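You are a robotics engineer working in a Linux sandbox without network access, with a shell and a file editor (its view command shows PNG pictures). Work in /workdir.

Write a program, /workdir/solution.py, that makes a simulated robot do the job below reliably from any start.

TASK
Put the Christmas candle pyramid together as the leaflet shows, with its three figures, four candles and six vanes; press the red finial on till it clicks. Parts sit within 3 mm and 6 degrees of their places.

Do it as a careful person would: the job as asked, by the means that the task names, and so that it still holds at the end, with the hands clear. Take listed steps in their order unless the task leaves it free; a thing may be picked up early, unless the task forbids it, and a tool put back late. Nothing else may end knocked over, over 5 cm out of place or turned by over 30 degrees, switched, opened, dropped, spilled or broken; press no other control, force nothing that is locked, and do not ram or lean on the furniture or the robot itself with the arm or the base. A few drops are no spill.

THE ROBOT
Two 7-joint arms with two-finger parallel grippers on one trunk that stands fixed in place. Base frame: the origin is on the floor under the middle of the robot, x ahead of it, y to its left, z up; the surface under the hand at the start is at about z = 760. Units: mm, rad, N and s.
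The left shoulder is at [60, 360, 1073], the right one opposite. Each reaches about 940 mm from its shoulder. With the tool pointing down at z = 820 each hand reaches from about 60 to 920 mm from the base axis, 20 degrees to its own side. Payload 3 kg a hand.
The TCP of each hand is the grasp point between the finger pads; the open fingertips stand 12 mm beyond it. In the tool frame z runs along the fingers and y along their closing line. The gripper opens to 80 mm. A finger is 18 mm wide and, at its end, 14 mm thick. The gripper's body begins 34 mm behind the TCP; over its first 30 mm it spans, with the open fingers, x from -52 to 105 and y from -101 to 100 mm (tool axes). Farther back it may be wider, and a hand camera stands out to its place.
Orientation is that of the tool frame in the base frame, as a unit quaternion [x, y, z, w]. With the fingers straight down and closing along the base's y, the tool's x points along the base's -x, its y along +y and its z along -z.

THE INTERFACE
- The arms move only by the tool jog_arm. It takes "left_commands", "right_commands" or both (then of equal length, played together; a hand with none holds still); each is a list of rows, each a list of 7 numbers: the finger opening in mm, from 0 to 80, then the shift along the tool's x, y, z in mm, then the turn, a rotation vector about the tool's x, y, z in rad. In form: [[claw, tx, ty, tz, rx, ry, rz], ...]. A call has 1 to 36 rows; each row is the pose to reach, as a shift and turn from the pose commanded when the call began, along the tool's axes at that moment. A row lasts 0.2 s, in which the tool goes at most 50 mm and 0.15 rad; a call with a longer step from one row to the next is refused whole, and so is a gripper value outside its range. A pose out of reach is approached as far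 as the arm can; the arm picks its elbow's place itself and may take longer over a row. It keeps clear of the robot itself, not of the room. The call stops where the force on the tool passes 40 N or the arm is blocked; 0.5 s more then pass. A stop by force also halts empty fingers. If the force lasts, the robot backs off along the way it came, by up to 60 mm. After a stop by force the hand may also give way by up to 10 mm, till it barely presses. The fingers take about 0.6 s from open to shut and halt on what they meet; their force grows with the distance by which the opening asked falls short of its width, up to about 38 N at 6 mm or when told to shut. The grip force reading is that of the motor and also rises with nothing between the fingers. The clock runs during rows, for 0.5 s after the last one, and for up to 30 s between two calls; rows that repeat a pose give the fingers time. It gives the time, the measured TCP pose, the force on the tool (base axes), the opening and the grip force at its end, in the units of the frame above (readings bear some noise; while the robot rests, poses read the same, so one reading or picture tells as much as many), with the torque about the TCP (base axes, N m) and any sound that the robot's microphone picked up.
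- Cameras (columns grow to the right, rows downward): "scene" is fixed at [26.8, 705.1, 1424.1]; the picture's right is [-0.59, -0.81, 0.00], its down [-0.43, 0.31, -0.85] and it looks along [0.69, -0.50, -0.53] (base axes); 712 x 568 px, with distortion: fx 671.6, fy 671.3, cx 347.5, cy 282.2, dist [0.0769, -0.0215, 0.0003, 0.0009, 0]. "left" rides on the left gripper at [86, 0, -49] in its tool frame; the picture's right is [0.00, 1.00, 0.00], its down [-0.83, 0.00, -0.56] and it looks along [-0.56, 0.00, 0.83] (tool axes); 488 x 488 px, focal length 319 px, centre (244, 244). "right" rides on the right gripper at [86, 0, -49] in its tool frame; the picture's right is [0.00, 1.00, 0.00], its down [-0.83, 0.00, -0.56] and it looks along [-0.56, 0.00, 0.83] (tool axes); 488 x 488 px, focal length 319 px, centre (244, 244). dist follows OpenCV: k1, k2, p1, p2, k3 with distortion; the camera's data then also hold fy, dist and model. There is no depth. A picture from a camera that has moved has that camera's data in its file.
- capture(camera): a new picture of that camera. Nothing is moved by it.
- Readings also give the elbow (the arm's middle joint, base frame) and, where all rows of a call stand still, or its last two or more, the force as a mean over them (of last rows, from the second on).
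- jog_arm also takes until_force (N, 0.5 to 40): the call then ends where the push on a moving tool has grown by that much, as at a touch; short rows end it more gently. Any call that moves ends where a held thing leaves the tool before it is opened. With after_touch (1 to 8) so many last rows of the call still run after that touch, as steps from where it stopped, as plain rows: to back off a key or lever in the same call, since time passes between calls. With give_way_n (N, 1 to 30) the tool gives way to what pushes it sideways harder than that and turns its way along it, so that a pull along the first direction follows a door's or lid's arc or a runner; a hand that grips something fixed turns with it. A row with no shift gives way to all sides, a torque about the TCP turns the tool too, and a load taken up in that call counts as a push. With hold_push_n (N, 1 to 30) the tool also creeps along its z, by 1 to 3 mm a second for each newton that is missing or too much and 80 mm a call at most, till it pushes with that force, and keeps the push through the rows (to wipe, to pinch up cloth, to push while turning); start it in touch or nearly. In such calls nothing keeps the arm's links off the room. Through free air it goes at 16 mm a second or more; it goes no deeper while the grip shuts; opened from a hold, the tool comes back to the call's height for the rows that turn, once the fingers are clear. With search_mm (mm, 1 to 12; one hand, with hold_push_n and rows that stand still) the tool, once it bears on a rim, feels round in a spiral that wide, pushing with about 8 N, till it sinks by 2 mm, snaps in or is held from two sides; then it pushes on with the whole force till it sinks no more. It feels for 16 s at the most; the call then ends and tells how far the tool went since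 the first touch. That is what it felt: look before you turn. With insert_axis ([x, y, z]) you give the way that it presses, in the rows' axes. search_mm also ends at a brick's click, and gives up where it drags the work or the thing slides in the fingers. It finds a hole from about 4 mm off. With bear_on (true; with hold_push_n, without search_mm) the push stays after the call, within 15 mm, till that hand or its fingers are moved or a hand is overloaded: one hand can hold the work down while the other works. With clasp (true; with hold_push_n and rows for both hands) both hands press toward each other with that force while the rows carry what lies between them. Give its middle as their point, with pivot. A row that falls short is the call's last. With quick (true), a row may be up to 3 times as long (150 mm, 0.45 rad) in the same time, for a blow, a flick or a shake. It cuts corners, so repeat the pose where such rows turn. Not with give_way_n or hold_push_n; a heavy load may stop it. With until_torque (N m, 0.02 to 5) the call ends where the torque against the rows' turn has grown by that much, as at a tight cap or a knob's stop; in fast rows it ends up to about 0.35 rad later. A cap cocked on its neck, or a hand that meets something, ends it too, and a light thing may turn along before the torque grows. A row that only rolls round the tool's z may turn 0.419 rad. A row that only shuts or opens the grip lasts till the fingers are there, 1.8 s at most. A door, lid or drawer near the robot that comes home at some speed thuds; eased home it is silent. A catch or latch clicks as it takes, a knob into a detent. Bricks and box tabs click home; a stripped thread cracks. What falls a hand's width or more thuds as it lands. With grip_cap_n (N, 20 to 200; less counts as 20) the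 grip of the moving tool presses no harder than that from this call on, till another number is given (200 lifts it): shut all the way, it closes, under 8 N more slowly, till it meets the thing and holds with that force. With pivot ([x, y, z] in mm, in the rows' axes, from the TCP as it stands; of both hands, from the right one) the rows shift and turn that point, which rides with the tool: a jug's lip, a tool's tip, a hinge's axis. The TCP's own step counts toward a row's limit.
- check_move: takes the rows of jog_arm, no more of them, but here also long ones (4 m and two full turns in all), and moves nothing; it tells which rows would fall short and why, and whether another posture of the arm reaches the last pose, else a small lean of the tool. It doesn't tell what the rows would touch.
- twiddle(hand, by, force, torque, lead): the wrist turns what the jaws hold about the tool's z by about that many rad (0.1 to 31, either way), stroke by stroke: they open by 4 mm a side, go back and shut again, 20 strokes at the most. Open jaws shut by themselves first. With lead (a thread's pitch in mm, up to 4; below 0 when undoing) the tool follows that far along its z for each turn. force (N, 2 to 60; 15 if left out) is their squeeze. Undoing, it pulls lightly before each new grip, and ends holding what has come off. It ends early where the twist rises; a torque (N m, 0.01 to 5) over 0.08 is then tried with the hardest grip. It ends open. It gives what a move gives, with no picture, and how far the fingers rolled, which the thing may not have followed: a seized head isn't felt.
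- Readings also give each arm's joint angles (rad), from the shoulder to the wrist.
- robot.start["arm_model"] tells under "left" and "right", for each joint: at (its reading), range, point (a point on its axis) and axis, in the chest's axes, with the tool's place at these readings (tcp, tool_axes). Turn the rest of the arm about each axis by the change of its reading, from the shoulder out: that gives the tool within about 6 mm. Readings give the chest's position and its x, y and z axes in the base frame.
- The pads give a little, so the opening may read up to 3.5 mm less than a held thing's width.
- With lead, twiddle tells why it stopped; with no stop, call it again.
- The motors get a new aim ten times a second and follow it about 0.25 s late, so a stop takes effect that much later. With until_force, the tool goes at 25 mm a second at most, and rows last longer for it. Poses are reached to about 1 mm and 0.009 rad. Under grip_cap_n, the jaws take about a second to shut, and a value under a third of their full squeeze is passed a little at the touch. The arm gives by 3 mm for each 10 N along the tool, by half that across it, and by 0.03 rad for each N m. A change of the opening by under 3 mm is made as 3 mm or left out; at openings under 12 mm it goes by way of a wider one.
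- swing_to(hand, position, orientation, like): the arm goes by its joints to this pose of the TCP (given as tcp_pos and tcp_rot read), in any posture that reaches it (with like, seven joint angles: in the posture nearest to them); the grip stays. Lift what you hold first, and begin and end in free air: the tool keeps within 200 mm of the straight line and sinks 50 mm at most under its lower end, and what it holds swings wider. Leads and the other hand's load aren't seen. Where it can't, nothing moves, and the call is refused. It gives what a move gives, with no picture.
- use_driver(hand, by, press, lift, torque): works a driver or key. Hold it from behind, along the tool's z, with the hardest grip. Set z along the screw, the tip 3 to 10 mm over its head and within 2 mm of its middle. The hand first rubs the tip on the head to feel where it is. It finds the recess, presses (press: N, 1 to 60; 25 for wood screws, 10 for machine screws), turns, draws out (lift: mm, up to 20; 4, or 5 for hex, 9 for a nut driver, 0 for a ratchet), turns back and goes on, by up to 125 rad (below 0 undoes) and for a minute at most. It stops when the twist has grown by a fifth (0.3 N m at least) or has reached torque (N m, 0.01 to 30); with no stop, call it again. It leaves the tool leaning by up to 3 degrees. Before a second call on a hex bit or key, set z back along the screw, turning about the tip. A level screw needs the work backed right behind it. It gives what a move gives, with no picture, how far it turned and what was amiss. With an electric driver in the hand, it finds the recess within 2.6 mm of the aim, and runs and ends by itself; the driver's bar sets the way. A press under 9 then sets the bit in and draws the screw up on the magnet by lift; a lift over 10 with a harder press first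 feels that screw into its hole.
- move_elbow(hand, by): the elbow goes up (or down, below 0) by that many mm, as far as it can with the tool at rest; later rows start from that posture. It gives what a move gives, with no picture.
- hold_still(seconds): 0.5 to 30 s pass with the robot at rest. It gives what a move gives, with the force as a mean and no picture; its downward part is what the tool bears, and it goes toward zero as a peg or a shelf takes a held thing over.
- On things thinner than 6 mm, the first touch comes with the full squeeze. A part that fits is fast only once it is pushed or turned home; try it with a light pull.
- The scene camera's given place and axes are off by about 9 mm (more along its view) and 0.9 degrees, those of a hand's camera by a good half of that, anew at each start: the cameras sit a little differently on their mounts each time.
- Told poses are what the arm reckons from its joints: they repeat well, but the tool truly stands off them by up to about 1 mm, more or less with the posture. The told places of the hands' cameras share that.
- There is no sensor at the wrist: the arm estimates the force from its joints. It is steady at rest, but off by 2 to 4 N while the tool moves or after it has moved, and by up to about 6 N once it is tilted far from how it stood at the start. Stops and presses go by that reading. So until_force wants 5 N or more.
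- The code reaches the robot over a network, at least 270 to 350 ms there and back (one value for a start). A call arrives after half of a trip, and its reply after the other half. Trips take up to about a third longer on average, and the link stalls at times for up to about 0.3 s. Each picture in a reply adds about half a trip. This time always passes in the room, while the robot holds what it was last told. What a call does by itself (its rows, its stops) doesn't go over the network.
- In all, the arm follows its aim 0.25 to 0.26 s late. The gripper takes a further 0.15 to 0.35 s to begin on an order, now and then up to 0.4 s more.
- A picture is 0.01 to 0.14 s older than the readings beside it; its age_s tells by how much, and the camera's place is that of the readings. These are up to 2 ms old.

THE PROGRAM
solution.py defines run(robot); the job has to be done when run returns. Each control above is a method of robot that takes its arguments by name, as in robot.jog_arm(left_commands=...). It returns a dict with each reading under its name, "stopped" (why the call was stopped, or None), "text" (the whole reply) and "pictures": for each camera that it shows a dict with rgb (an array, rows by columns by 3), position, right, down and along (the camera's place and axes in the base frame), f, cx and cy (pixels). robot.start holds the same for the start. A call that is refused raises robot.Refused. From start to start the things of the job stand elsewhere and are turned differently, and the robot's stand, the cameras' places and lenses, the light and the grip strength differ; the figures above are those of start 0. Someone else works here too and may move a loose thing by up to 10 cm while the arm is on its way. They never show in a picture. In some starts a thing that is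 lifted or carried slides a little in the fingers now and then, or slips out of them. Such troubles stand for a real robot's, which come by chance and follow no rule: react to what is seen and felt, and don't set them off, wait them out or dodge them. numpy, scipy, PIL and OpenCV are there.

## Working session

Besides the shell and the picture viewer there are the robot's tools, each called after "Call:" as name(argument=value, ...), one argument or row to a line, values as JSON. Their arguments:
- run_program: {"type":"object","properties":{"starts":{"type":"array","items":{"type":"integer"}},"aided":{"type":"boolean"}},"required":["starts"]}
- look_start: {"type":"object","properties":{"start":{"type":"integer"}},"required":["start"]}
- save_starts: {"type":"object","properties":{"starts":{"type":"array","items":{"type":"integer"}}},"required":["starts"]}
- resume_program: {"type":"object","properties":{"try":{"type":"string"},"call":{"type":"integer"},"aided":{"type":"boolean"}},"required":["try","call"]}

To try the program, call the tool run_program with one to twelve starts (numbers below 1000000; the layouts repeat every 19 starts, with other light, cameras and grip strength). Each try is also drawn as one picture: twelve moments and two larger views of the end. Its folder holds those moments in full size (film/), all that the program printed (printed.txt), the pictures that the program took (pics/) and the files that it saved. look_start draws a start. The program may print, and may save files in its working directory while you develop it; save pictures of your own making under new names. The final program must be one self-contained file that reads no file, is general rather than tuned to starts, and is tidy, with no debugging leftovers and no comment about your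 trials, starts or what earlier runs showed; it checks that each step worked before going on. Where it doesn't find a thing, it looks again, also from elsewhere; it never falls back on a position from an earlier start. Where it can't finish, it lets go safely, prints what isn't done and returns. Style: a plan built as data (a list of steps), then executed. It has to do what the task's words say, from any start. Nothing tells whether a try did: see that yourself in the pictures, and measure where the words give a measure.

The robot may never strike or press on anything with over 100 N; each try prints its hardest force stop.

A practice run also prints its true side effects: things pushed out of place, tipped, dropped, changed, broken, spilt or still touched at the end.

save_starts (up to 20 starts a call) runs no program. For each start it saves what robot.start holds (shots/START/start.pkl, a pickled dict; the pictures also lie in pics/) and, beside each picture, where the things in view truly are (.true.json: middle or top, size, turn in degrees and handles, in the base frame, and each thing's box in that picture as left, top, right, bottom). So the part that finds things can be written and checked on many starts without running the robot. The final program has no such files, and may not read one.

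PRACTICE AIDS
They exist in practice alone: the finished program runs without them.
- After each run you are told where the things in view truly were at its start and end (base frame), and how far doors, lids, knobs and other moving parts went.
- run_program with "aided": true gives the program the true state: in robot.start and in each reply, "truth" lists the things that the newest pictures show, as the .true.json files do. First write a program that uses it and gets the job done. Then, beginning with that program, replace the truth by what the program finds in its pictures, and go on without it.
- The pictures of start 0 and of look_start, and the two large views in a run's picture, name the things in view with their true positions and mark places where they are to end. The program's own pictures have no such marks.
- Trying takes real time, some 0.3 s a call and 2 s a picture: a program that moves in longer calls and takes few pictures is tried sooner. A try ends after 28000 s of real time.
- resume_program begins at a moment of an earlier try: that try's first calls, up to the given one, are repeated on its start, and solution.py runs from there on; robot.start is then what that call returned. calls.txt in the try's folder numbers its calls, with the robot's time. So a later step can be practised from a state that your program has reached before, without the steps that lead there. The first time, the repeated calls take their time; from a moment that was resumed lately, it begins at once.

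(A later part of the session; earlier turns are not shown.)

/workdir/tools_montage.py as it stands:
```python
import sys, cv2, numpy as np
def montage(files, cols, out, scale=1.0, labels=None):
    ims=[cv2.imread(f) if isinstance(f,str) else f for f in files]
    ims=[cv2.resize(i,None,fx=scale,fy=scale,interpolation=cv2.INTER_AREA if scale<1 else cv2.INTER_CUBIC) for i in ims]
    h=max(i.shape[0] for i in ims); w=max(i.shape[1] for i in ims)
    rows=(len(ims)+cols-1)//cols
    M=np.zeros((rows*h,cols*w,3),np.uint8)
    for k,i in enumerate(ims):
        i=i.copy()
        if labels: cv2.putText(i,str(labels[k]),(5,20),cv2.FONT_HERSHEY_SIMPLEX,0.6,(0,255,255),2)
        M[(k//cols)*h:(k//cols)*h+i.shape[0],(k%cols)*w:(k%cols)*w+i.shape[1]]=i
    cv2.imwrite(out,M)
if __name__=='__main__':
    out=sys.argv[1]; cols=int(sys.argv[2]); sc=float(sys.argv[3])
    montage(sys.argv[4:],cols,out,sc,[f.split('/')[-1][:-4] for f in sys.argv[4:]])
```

```bash
cd /workdir; cat f1.py; cat m3.py; cat m2.py; cat dv2.py; cat c1.py; ls runs; ls runs/009_start2 runs/009_start2/pics | head -80
```

```text
from m3 import *
import sys,time
ims=[]
for s in map(int,sys.argv[1:]):
    T=truth(s); by=[t for t in T if t['name']=='pyramid base'][0]['centre'][1]; known=[]; line='%d '%s
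    for side in ('left','right'):
        P=pics(s,side); P=P[5:] if side=='left' else P[4:]
        for p in P: p.chain[0].trust(None)
        lo,hi=((540,by-50),(960,by+520)) if side=='left' else ((540,by-560),(1100,by+130))
        for kind,n in ([(MAT,1),(PIN_RACK,1),(TURNTABLE,1),(SPINDLE,1),(PILLAR,2),(CANDLE,4),(SPRUCE,2),(BEAR,1)] if side=='left' else [(MAT,1),(LEAFLET,1),(VANE_RACK,1),(BASE,1),(HUB,1),(BEAM,1),(VANE,6),(FINIAL,1)]):
            t=time.time(); F,D=find(kind,P,known,lo,hi,n); known+=F
            line+='%s(%.0fs) %s%s; '%(kind.name,time.time()-t,' '.join('%.2f'%f.score for f in F),(' MISSING' if len(F)<n else '')+(' [%.2f]'%D[0].score if D else ''))
            for p in P: p.covers=[(t.shape,t.chain) for t in known]
        items=[(t.shape,t.chain) for t in known]
        ims.append(draw(P[-2 if side=='right' else -1],items,400,full=True)); ims.append(draw(P[1],items,400,full=True))
    print(line)
grid(ims,4)
from c1 import *
M=pickle.load(open('tmp/m9.pkl','rb'))
fing=box(-11,11,39,62,-40,13)+box(-11,11,-62,-39,-40,13)
def pics(s,side):
    P=[pic(f,Guess(M[s,side])) for f in sorted(glob.glob(f'runs/009_start{s}/pics/*_{side}.png'))[:9]]
    for p in P: p.hands=[(fing,p.chain[:1])]
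    F=log_colours(P[0].rgb); ref=np.median(np.vstack([F[450:460,15:25].reshape(-1,3),F[450:460,463:473].reshape(-1,3)]),0)
    for p in P: p.cast=(ref[0]+.07,ref[1]-.08,0)
    return P
if __name__=='__main__':
  for s in (2,15):
    by=[t for t in truth(s) if t['name']=='pyramid base'][0]['centre'][1]
    P=pics(s,'left'); G=Guess(shift(750,by+305,760),(5,5,.01,.01,.01,2))
    def mat(P): return hole(rectangle(P['l'],P['w'],P['c']),10)
    Q=dict(l=270,w=320,c=10); fit([(p,mat(Q),[G]) for p in P[5:]],(10,8,6,4,3)); fit_params(mat,Q,list(Q),[(p,[G]) for p in P[5:]],6,4,5); print(pp(G.pose),by)
    def rack(P): return prism(rectangle(P['l'],P['w']),0,P['h'])
    Q=dict(l=30,w=304,h=14); G=Guess(shift(848,by+305,770),(2,2,.01,.01,.01,1)); fit_params(rack,Q,list(Q),[(p,[G]) for p in P[2:]],6,2,2); print(pp(G.pose))
    ims=[draw(P[7],[(rack(Q),[G])],700)]
  # leaflet bottom edge in all layouts from the start pictures
  from dv import load, ortho
  ims=[]
  for s in range(19):
    by=[t for t in truth(s) if t['name']=='pyramid base'][0]['centre'][1]
    c=load(f'shots/{s}/pics/000_left.png'); d=load(f'shots/{s}/pics/000_right.png')
    a=ortho(c,(0,by,760),(0,-1,0),(1,0,0),-350,0,820,1000,.75,50); b=ortho(d,(0,by,760),(0,-1,0),(1,0,0),0,350,820,1000,.75,50)
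    im=np.hstack([a,b]); cv2.putText(im,'%d'%s,(250,30),0,.7,(0,0,255),2); ims.append(im)
  grid(ims,3)
from dv2 import *
m=pickle.load(open('tmp/m0.pkl','rb')); ml,mr=Guess(m[0],(1,.1)),Guess(m[1],(1,.1))
Lp={int(f[-12:-9]):pic(f,ml) for f in sorted(glob.glob('runs/007_start0/pics/*_left.png'))}
Rp={int(f[-13:-10]):pic(f,mr) for f in sorted(glob.glob('runs/007_start0/pics/*_right.png'))}
def pad(P):
    o=rectangle(2*P['pw'],2*(P['z1']-P['z0']),P['r'])[:14]+[0,P['z0']]; o=np.vstack([o,[-P['pw'],P['z0']],[P['pw'],P['z0']]])
    s=prism(o,-P['y1'],-P['y0'])
    s.edges=s.edges[np.minimum(s.edges[:,2],s.edges[:,5])<-3]
    s=s+hole(o[[15,0]],-P['y2']).at(shift(0.01))+hole(o[[13,14]],-P['y2']).at(shift(-0.01))
    s.edges[-4:-2,6:12]=[1,0,0,1,0,0]; s.edges[-2:,6:12]=[-1,0,0,-1,0,0]; s.edges=s.edges[list(range(len(s.edges)-4))+[-4,-2]]
    return s.at(turn('x',90))
P=dict(pw=8.7,z0=-5.2,z1=11.8,r=3.5,y0=0,y1=9,y2=14)
s=[]
def fingers(g): return [Guess(turn('z',a)@shift(0,g/2,0),(1e-3,.1,1e-3,1e-3,1e-3,1e-3)) for a in (0,180)]
F=fingers(80)
for p in list(Lp.values())[::3]+list(Rp.values())[::3]: s+=[(p,[p.chain[0],f]) for f in F]
for n,g in zip((45,48,52,55,59),(80,60,40,20,12)):
    p=pic(f'runs/008_start0/pics/{n:03d}_left.png',ml); s+=[(p,[p.chain[0],f]) for f in fingers(g)]
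fit([(p,pad(P),c) for p,c in s],(5,4,3,2)); S=fit_params(pad,P,[k for k in P if k!='y0'],s)
for g,m0 in zip((ml,mr),m): print(to_vector(inv(m0)@g.pose)*[1,1,1,1e3,1e3,1e3])
ims=[draw(s[0][0],[(S,s[0][1])]),draw(s[21][0],[(S,s[21][1])])]
ml.pose,mr.pose=m; ml.trust(None); mr.trust(None)
fing=box(-11,11,39,62,-40,13)+box(-11,11,-62,-39,-40,13)
for p in list(Lp.values())+list(Rp.values()): p.covers=[(fing,p.chain[:1])]
def blade(P):
    xs=[P['bl']/2,P['x1'],P['x2'],P['x3'],P['x4'],P['x5']]; ws=[P['w0'],P['w1'],P['w2'],P['w3'],P['w4'],P['w5']]
    return np.array([(x,-w) for x,w in zip(xs,ws)]+[(x,w) for x,w in zip(xs,ws)][::-1])
def vane(P):
    return (box(-P['bl']/2,P['bl']/2,-P['bw']/2,P['bw']/2,0,P['bh'])+box(P['tx']-P['tl']/2,P['tx']+P['tl']/2,-P['tw']/2,P['tw']/2,-P['th'],0)
      +prism(blade(P),-P['bt']/2,P['bt']/2).at(shift(0,0,P['bz'])@turn('x',P['an'])))
P=dict(tx=0,bl=18.4,bw=12,bh=19,tl=12,tw=6,th=14,bt=2,bz=12.3,an=30,w0=5.4,x1=62,w1=18.4,x2=68,w2=18.2,x3=73,w3=14.8,x4=77.2,w4=9.5,x5=80.1,w5=3)
def best(shape,pics,T,n=25,sp=(4,12)):
    rng=np.random.default_rng(0); out=[]
    for k in range(n):
        g=Guess(T@from_vector(rng.normal(size=6)*np.r_[[sp[0]]*3,[np.radians(sp[1])]*3]*(k>0)/2),(10,20)); 
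        for p in pics: p.chain[0].spread=None
        out.append((fit([(p,shape,[g]) for p in pics],(12,12,8,8,6,4,3,2,1.5),150)[0].mean(),k,g))
    for p in pics: p.chain[0].trust((.4,.03))
    print('best',sorted([round(o[0],2) for o in out])[::-1][:6]); return max(out)[2]
pa=[Rp[k] for k in (128,131,133,135,138,140)]; pb=[Rp[k] for k in (124,126,142,145,147,150)]
W=best(vane(P),pa,shift(846,-262,776)@turn('z',-22)@turn('y',-8)@turn('x',-90))
W2=best(vane(P),pb,shift(760,-338,766)@turn('z',-40)@turn('y',-8)@turn('x',-90),40,(10,20))
V=[Guess(shift(779.5-1.5*k,-51-51.3*k,785)@turn('z',-1.7)@turn('y',2.5),(2,2,1,1,1,2)) for k in range(4)]
rack=box(-14,14,-290,30,-15,0).at(shift(778,-52,785)@turn('z',-2))
for k in (109,112,114,116,119,128,131): Rp[k].covers+=[(rack,[Guess(np.eye(4))])]+[(vane(P),[v]) for v in V]
s=[(Rp[k],[v]) for k in (109,112,114,116,119,128) for v in V]+[(p,[W]) for p in pa]+[(p,[W2]) for p in pb]
S=fit_params(vane,P,[k for k in P if k not in('x1','x2','x3','w4','w5')],s,6,1.5)
for v in [V[0],W,W2]: print(pp(v.pose),v.pose[2,:3],apply(v.pose,S._prepare().corners)[:,2].min())
ims+=[draw(Rp[138],[(S,[W])]),draw(Rp[142],[(S,[W2])])]
def fin(P): return lathe([(P['r0'],0),(P['r1'],P['z1']),(P['r2'],P['z2']),(P['r3'],P['z3'])],24)
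P=dict(r0=10,r1=11,z1=20,r2=4.5,z2=28,r3=.8,z3=36); pf=[Rp[k] for k in (124,128,135,138,140,142,147)]
G=best(fin(P),pf,shift(864,-352,781)@turn('z',105)@turn('y',90)); S=fit_params(fin,P,[k for k in P if k!='z2'],[(p,[G]) for p in pf],6,2); print(pp(G.pose)); ims.append(draw(Rp[138],[(S,[G])]))
def spruce(P): return lathe([(P['b'],0),(P['b'],P['bh'])],24)+lathe([(2.5,P['bh']),(2.5,P['z0'])],8)+lathe([(P['r0'],P['z0']),(P['r1'],P['z1']),(P['r2'],P['z1']),(P['r3'],P['z3']),(P['r4'],P['z3']),(P['r5'],66)],24)
P=dict(b=13,bh=8,z0=13,r0=13.7,z1=31,r1=10,r2=11.5,z3=46,r3=7,r4=8.5,r5=1); G=Guess(shift(571,406,760),(1,1,.05,.01,.01,1)); G2=Guess(shift(711,443,770),(1,1,.05,.01,.01,1))
s=[(Lp[k],[G]) for k in (50,52,55)]+[(Lp[k],[G2]) for k in (43,45,47,50)]; S=fit_params(spruce,P,list(P),s,6,2); ims.append(draw(Lp[52],[(S,[G])]))
def cand(P): return lathe([(P['r'],0),(P['r'],P['z1']),(P['r2'],P['z2'])],24)
P=dict(r=7,z1=68,r2=1.7,z2=75); rack=box(833,863,270,580,770,784); C=[Guess(shift(848,293+44*k,770),(1,1,.05,1,1,1)) for k in range(4)]
for p in Lp.values(): p.covers+=[(rack,[Guess(np.eye(4))])]
S=fit_params(cand,P,list(P),[(Lp[k],[c]) for k in (59,62,67,69) for c in C],4,2); print([pp(c.pose) for c in C])
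def pil(P):
    h=[(P['p'],11),(10,11),(10,P['z1']),(P['r1'],P['z2']),(P['r2'],P['z3']),(P['r2'],P['z4']),(P['r3'],P['z5'])]
    return lathe([(P['p'],0)]+h+[(P['rm'],76)]+[(r,152-z) for r,z in h[::-1]]+[(P['p'],150.8),(3.8,152)],24)
P=dict(p=5,z1=21,r1=6.7,z2=26,r2=7.7,z3=38,z4=60,r3=7,z5=72,rm=9); C=[Guess(shift(848,469+88*k,773),(1,1,.5,1,1,1)) for k in range(2)]
S=fit_params(pil,P,list(P),[(Lp[k],[c]) for k in (59,62,67,69,71,74) for c in C],5,2); print([pp(c.pose) for c in C]); ims.append(draw(Lp[71],[(S,[c]) for c in C]))
def spi(P): return lathe([(P['r'],0),(P['r'],P['z1']),(P['r2'],P['z1']),(P['r2'],P['z2']-1),(P['r2']-1,P['z2'])],24)
P=dict(r=6,z1=172,r2=4,z2=208); G=Guess(shift(848,513,770),(1,1,.05,1,1,1)); S=fit_params(spi,P,list(P),[(Lp[k],[G]) for k in (67,69,71,74)],5,2); print(pp(G.pose)); ims.append(draw(Lp[74],[(S,[G])]))
grid(ims,4)
from eng import *
import json, glob, pickle
from dv import hcat, vcat
np.set_printoptions(precision=2, suppress=True, linewidth=170)
NOM=pose_of(np.array([[0,1,0],[-0.8274,0,-0.5617],[-0.5617,0,0.8274]]).T,[86,0,-49]); NOM[:3,:3]=Rotation.from_matrix(NOM[:3,:3]).as_matrix()
def pic(f,mount,spread=(0.4,0.03)):
    c=json.load(open(f[:-4]+'.json')); c['rgb']=cv2.imread(f)[...,::-1]
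    cam=pose_of(Rotation.from_matrix(np.array([c['right'],c['down'],c['along']]).T).as_matrix(),c['position'])
    p=Picture(c,[Guess(cam@inv(NOM),spread),mount]); p.raw=c['rgb']; p.name=f.split('/')[-1][:5]; return p
def mount0(side,spread=None):
    x=pickle.load(open('/workdir/tmp/ba0.pkl','rb'))[side]
    return Guess(NOM@from_vector(np.r_[x[:3],x[3:6]/1000+np.array([x[8],-x[7],0])/319]),spread)
def draw(p,items,size=400,pad=12,col=(0,255,0),full=False):
    pts=[visible_edges(p,s,c,900)[1] for s,c in items]; P=np.vstack(pts)
    if full or not len(P): lo=np.zeros(2); w=p.size.max()
    else: w=(P.max(0)-P.min(0)).max()+2*pad; lo=(P.max(0)+P.min(0))/2-w/2
    s=size/w; im=cv2.warpAffine(np.ascontiguousarray(getattr(p,'raw',p.rgb.astype('u1'))[...,::-1]),np.array([[s,0,-lo[0]*s],[0,s,-lo[1]*s]]),(size,size),flags=cv2.INTER_CUBIC)
    im=(255*(im/255.)**0.8).astype('u1')
    for q in (P-lo)*s: cv2.circle(im,tuple(int(round(v*8)) for v in q),7 if s>2.5 else 3,col,-1,cv2.LINE_AA,3)
    cv2.putText(im,getattr(p,'name',''),(3,14),0,0.5,(0,255,255),1); return im
def grid(ims,cols,out='/workdir/tmp/a.png'):
    return vcat([hcat(ims[i:i+cols],None) for i in range(0,len(ims),cols)],out)
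def pp(T): return '%s yaw %.1f tilt %.1f'%(T[:3,3],yaw_of(T),tilt_of(T))
def fit_params(make,P,free,sight,iters=4,reach=1.5,sig=1.0):
    """joint fit of shape parameters P[free] and free guesses. sight: (picture, chain)"""
    for it in range(iters):
        S=make(P); ss=[(p,S,c) for p,c in sight]; sh,ct=fit(ss,(reach,reach))
        G=list({g:0 for p,c in sight for g in p.chain+c if g.spread is not None}); cols={g:6*k for k,g in enumerate(G)}
        D=[(make({**P,k:P[k]+1e-3}).edges[:,:6]-S.edges[:,:6])/1e-3 for k in free]; Js=[];O=[];C=[]
        a,b=S.edges[:,:3],S.edges[:,3:6]
        for p,c in sight:
            X,px,n=visible_edges(p,S,c,600)
            if not len(X): continue
            t=np.clip(((X[:,None]-a)*(b-a)).sum(2)/np.maximum(((b-a)**2).sum(1),1e-9),0,1); w=np.linalg.norm(a+t[...,None]*(b-a)-X[:,None],axis=2).argmin(1); t=t[np.arange(len(X)),w][:,None]
            T=chained(c); J2=np.stack([((p.project(apply(T,X+1e-3*((1-t)*d[w,:3]+t*d[w,3:])))-px)*n).sum(1)/1e-3 for d in D],1)
            o,cl=edge_offsets(p,px,n,reach); Js.append(np.c_[rates(p,c,X,n,cols),J2]);O.append(o);C.append(cl)
        J,O,C=map(np.concatenate,(Js,O,C)); st=np.r_[np.concatenate([g.spread for g in G])**-2.,np.full(len(free),sig**-2)]
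        x0=np.r_[np.concatenate([to_vector(inv(g.prior)@g.pose) for g in G]),np.zeros(len(free))]; m=O
        for wd in (reach,reach/2,reach/3,reach/3):
            w=2*C/(1+(m/wd)**2)**2; H=J.T@(J*w[:,None])+np.diag(st); x=np.linalg.solve(H,J.T@(w*O)-st*x0); m=O-J@x
        for g,k in cols.items(): g.pose=g.pose@from_vector(x[k:k+6])
        for k,d in zip(free,x[6*len(G):]): P[k]+=d
    sd=np.sqrt(np.diag(np.linalg.inv(H)))[6*len(G):]
    print(' '.join('%s=%.2f(%.2f)'%(k,P[k],s) for k,s in zip(free,sd)),'| shares',sh); return make(P)
def calib(run,side,by,n=4):
    m=Guess(NOM,(6,.6)); P=[pic(f,m) for f in sorted(glob.glob(f'runs/{run}/pics/*_{side}.png'))]
    fing=box(-11,11,39,62,-40,13)+box(-11,11,-62,-39,-40,13)
    for p in P: p.covers=[(fing,p.chain[:1])]
    B=Guess(shift(770,by,760)@turn('z',-90),(.3,.3,.05,.01,.01,.2))
    sh=fit([(p,BASE.shape,[B]) for p in P[:n+1]],(14,14,12,10,8,8,6,4,3,2,1.5,1.5))[0]; print(run,side,sh,to_vector(inv(NOM)@m.pose)*[1,1,1,1e3,1e3,1e3]); m.trust(None)
    return P
def orth(p,T,u0,u1,v0,v1,s=6,grid=10):
    from dv import ortho
    C=p.pose; c=dict(position=C[:3,3],right=C[:3,0],down=C[:3,1],along=C[:3,2],cx=243.5,cy=243.5,f=p.focal,bgr=np.ascontiguousarray(p.raw[...,::-1]))
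    return ortho(c,T[:3,3],T[:3,0],T[:3,1],u0,u1,v0,v1,s,grid)
from dv2 import *
import os
def truth(s):
    d={}
    for f in glob.glob(f'shots/{s}/pics/*.true.json'):
        for t in json.load(open(f))['things']: d[(t['name'],tuple(t['centre']))]=t
    return list(d.values())
if __name__=='__main__':
  out={}
  for s in (2,5,6,11,13,15):
    T=truth(s); by=[t for t in T if t['name']=='pyramid base'][0]['centre'][1]
    for side in ('left','right'):
        P=calib(f'009_start{s}',side,by,4 if side=='left' else 3); out[s,side]=P[0].chain[1].pose
  pickle.dump(out,open('tmp/m9.pkl','wb'))
002_start1
003_start0
004_start0
005_start0
006_start0
007_start0
008_start0
009_start11
009_start13
009_start15
009_start2
009_start5
009_start6
010_start0
runs/009_start2:
calls.txt
film
film.png
pics
printed.txt
solution.py

runs/009_start2/pics:
000_left.json
000_left.png
000_right.json
000_right.png
000_scene.json
000_scene.png
003_left.json
003_left.png
006_left.json
006_left.png
008_left.json
008_left.png
011_left.json
011_left.png
013_left.json
013_left.png
016_left.json
016_left.png
018_left.json
018_left.png
020_left.json
020_left.png
023_left.json
023_left.png
025_left.json
025_left.png
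028_left.json
028_left.png
030_left.json
030_left.png
032_left.json
032_left.png
035_left.json
035_left.png
038_left.json
038_left.png
043_right.json
043_right.png
045_right.json
045_right.png
047_right.json
047_right.png
050_right.json
050_right.png
053_right.json
053_right.png
055_right.json
055_right.png
057_right.json
057_right.png
060_right.json
060_right.png
```

View /workdir/start0/pics/000_scene.png

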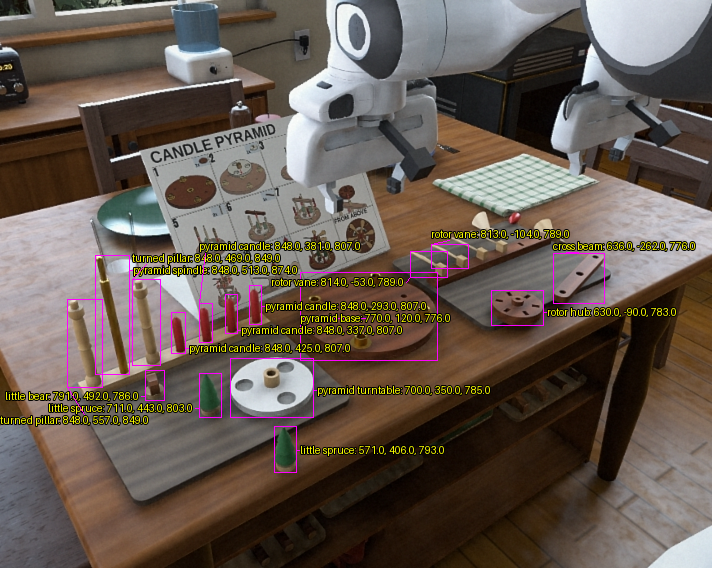

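```bash
cd /workdir; ls runs/006_start0/pics/*.png; ls tmp | head -80; cat src/e2.py; cat dv.py
```

```text
runs/006_start0/pics/000_left.png
runs/006_start0/pics/000_right.png
runs/006_start0/pics/000_scene.png
runs/006_start0/pics/008_left.png
runs/006_start0/pics/010_left.png
runs/006_start0/pics/013_left.png
runs/006_start0/pics/015_left.png
runs/006_start0/pics/017_left.png
runs/006_start0/pics/020_left.png
runs/006_start0/pics/022_left.png
runs/006_start0/pics/024_left.png
runs/006_start0/pics/027_left.png
runs/006_start0/pics/029_left.png
runs/006_start0/pics/031_left.png
runs/006_start0/pics/034_left.png
a.png
b.png
ba0.pkl
col.pkl
k.py
m0.pkl
m9.pkl
sc0.png
sc1.png
sc2.png
import time
np.set_printoptions(precision=2, suppress=True, linewidth=170)
DOWN = turn('y', 180)
def P(rep, s): return pose_of(Rotation.from_quat(rep[s+'_tcp_rot']).as_matrix(), rep[s+'_tcp_pos'])
def best(side, T):
    Q = ik(side, T[:3,3], T[:3,:3], 200)
    m = np.minimum(Q-Q_LO, Q_HI-Q)
    return Q[np.argmin((1/(m+.1)).sum(1))]
def run(robot):
    st = {'rep': robot.start}
    def show(tag, side, rep, T=None, q=None):
        t0 = st['rep']['time']; st['rep'] = rep
        print(tag, side, 'dt %.1f' % (rep['time']-t0), 'q', np.array(rep[side+'_joint angles']), '' if q is None else 'like %s' % q,
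              '' if T is None else 'err %s %s' % (P(rep, side)[:3,3]-T[:3,3], np.degrees(to_vector(inv(T)@P(rep, side))[3:])), 'F', rep[side+'_force'], rep['stopped'])
    def swing(side, T):
        q = best(side, T)
        try: rep = robot.swing_to(hand=side, position=T[:3,3].tolist(), orientation=Rotation.from_matrix(T[:3,:3]).as_quat().tolist(), like=q.tolist())
        except robot.Refused as e: print('refused', e, q); return
        show('swing', side, rep, T, q); return rep
    def jog(side, T, grip=80, step=40):
        v = to_vector(inv(P(st['rep'], side)) @ T); n = int(max(1, np.ceil(np.linalg.norm(v[:3])/step), np.ceil(np.linalg.norm(v[3:])/.13)))
        rep = robot.jog_arm(**{side+'_commands': [[grip]+(v*k/n).tolist() for k in range(1, n+1)]}); show('jog', side, rep, T); return rep
    H = shift(650, 120, 1000) @ turn('x', 90) @ turn('z', 150)
    rep = swing('left', H); print(rep['text'])
    for d in ((0,-30,0),(0,0,-30),(0,0,0),(.3,0,0),(.3,0,0),(0,.3,0),(0,0,.3),(0,0,-.3),(-1,0,0),(0,0,0)):
        H = shift(*d) @ H; jog('left', H)
    T = shift(650, -60, 975) @ turn('z', 90) @ DOWN @ turn('y', 0)
    swing('right', shift(0, -60, 30) @ T); jog('right', T, 12)
    jog('left', H, 10)
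    for y in (0, 20, 30, 40, 50, 58):
        T[1, 3] = y; rep = jog('right', T, 12)
        if rep['stopped']: print(rep['text']); break
    robot.capture(camera='scene'); robot.capture(camera='left'); robot.capture(camera='right')
    print(robot.check_move(right_commands=[[12, 0, 0, 0, 0, 0, 0], [12, -50, 0, 0, 0, 0, 0]])['text'])
    T[1, 3] = -120; jog('right', T, 12)
    T = shift(650, -20, 970) @ turn('x', -90) @ turn('z', 120)
    swing('right', T)
    for y in (30, 50, 58, 63):
        T[1, 3] = y; rep = jog('right', T, 19)
        if rep['stopped']: print(rep['text']); break
    robot.capture(camera='scene'); robot.capture(camera='left'); robot.capture(camera='right')
    T[1, 3] = -50; jog('right', T, 19)
    swing('right', shift(600, -250, 1000) @ DOWN)
    swing('left', shift(770, 120, 1050) @ turn('z', -20) @ turn('y', -25) @ turn('z', 180) @ DOWN)
    jog('left', shift(0, 0, -80) @ P(st['rep'], 'left'))
    swing('left', shift(600, 250, 1050) @ DOWN)
import json, cv2, numpy as np
np.set_printoptions(precision=1, suppress=True, linewidth=160)
def load(f):
    c=json.load(open(f[:-4]+'.json'))
    for k in ('position','right','down','along'): c[k]=np.array(c[k])
    c['bgr']=cv2.imread(f); c['rgb']=c['bgr'][...,::-1].copy(); return c
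def ray(c,u,v):
    if 'dist' in c:
        K=np.array([[c['f'],0,c['cx']],[0,c['fy'],c['cy']],[0,0,1]])
        x,y=cv2.undistortPoints(np.array([[[u,v]]],float),K,np.array(c['dist']))[0,0]
    else: x,y=(u-c['cx'])/c['f'],(v-c['cy'])/c['f']
    d=c['along']+x*c['right']+y*c['down']; return d/np.linalg.norm(d)
def onz(c,u,v,z):
    d=ray(c,u,v); return c['position']+d*(z-c['position'][2])/d[2]
def tri(obs):
    A=np.zeros((3,3));b=np.zeros(3)
    for c,u,v in obs:
        d=ray(c,u,v);M=np.eye(3)-np.outer(d,d);A+=M;b+=M@c['position']
    return np.linalg.solve(A,b)
import pickle
from scipy.spatial.transform import Rotation as Rot
def load0(f):
    c=load(f); x=pickle.load(open('/workdir/tmp/ba0.pkl','rb'))['left' if 'left' in f else 'right']
    R=Rot.from_matrix(np.stack([c['right'],c['down'],c['along']],1)).as_matrix()
    c['position']=c['position']+R@x[:3]; R=R@Rot.from_rotvec(x[3:6]/1000).as_matrix()
    c['right'],c['down'],c['along']=R.T; c['cx']=243.5+x[7]; c['cy']=243.5+x[8]; c['f']+=x[6]; return c
def ortho(c,o,ex,ey,u0,u1,v0,v1,s=6,grid=10):
    """picture re-projected on the plane o+u*ex+v*ey (v upward), s px per mm, with a grid"""
    u=np.arange(u0,u1,1/s); v=np.arange(v1,v0,-1/s); U,V=np.meshgrid(u,v)
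    P=np.array(o,float)+U[...,None]*np.array(ex,float)+V[...,None]*np.array(ey,float)-c['position']
    z=P@c['along']; im=cv2.remap(c['bgr'],(c['cx']+c['f']*(P@c['right'])/z).astype('f4'),(c['cy']+c['f']*(P@c['down'])/z).astype('f4'),cv2.INTER_CUBIC)
    im=(255*(im/255.)**0.75).astype('u1'); o2=im.copy()
    for a in np.arange(np.ceil(u0/grid)*grid,u1,grid):
        x=int(round((a-u0)*s)); cv2.line(o2,(x,0),(x,im.shape[0]),(255,255,0),1); cv2.putText(im,'%d'%a,(x+1,11),0,0.4,(0,255,255),1)
    for a in np.arange(np.ceil(v0/grid)*grid,v1,grid):
        y=int(round((v1-a)*s)); cv2.line(o2,(0,y),(im.shape[1],y),(255,255,0),1); cv2.putText(im,'%d'%a,(0,y-2),0,0.4,(0,255,255),1)
    return cv2.addWeighted(im,0.7,o2,0.3,0)
def hcat(ims,out):
    h=max(i.shape[0] for i in ims); M=np.hstack([np.pad(i,((0,h-i.shape[0]),(0,4),(0,0))) for i in ims])
    if out: cv2.imwrite(out,M)
    return M
def vcat(ims,out):
    w=max(i.shape[1] for i in ims); M=np.vstack([np.pad(i,((0,4),(0,w-i.shape[1]),(0,0))) for i in ims])
    if out: cv2.imwrite(out,M)
    return M
```

```bash
cd /workdir; python tools_montage.py tmp/a.png 4 1.0 runs/006_start0/pics/0{08,10,13,15,17,20,22,24,27,29,31,34}_left.png
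```

```text
(no output)
```

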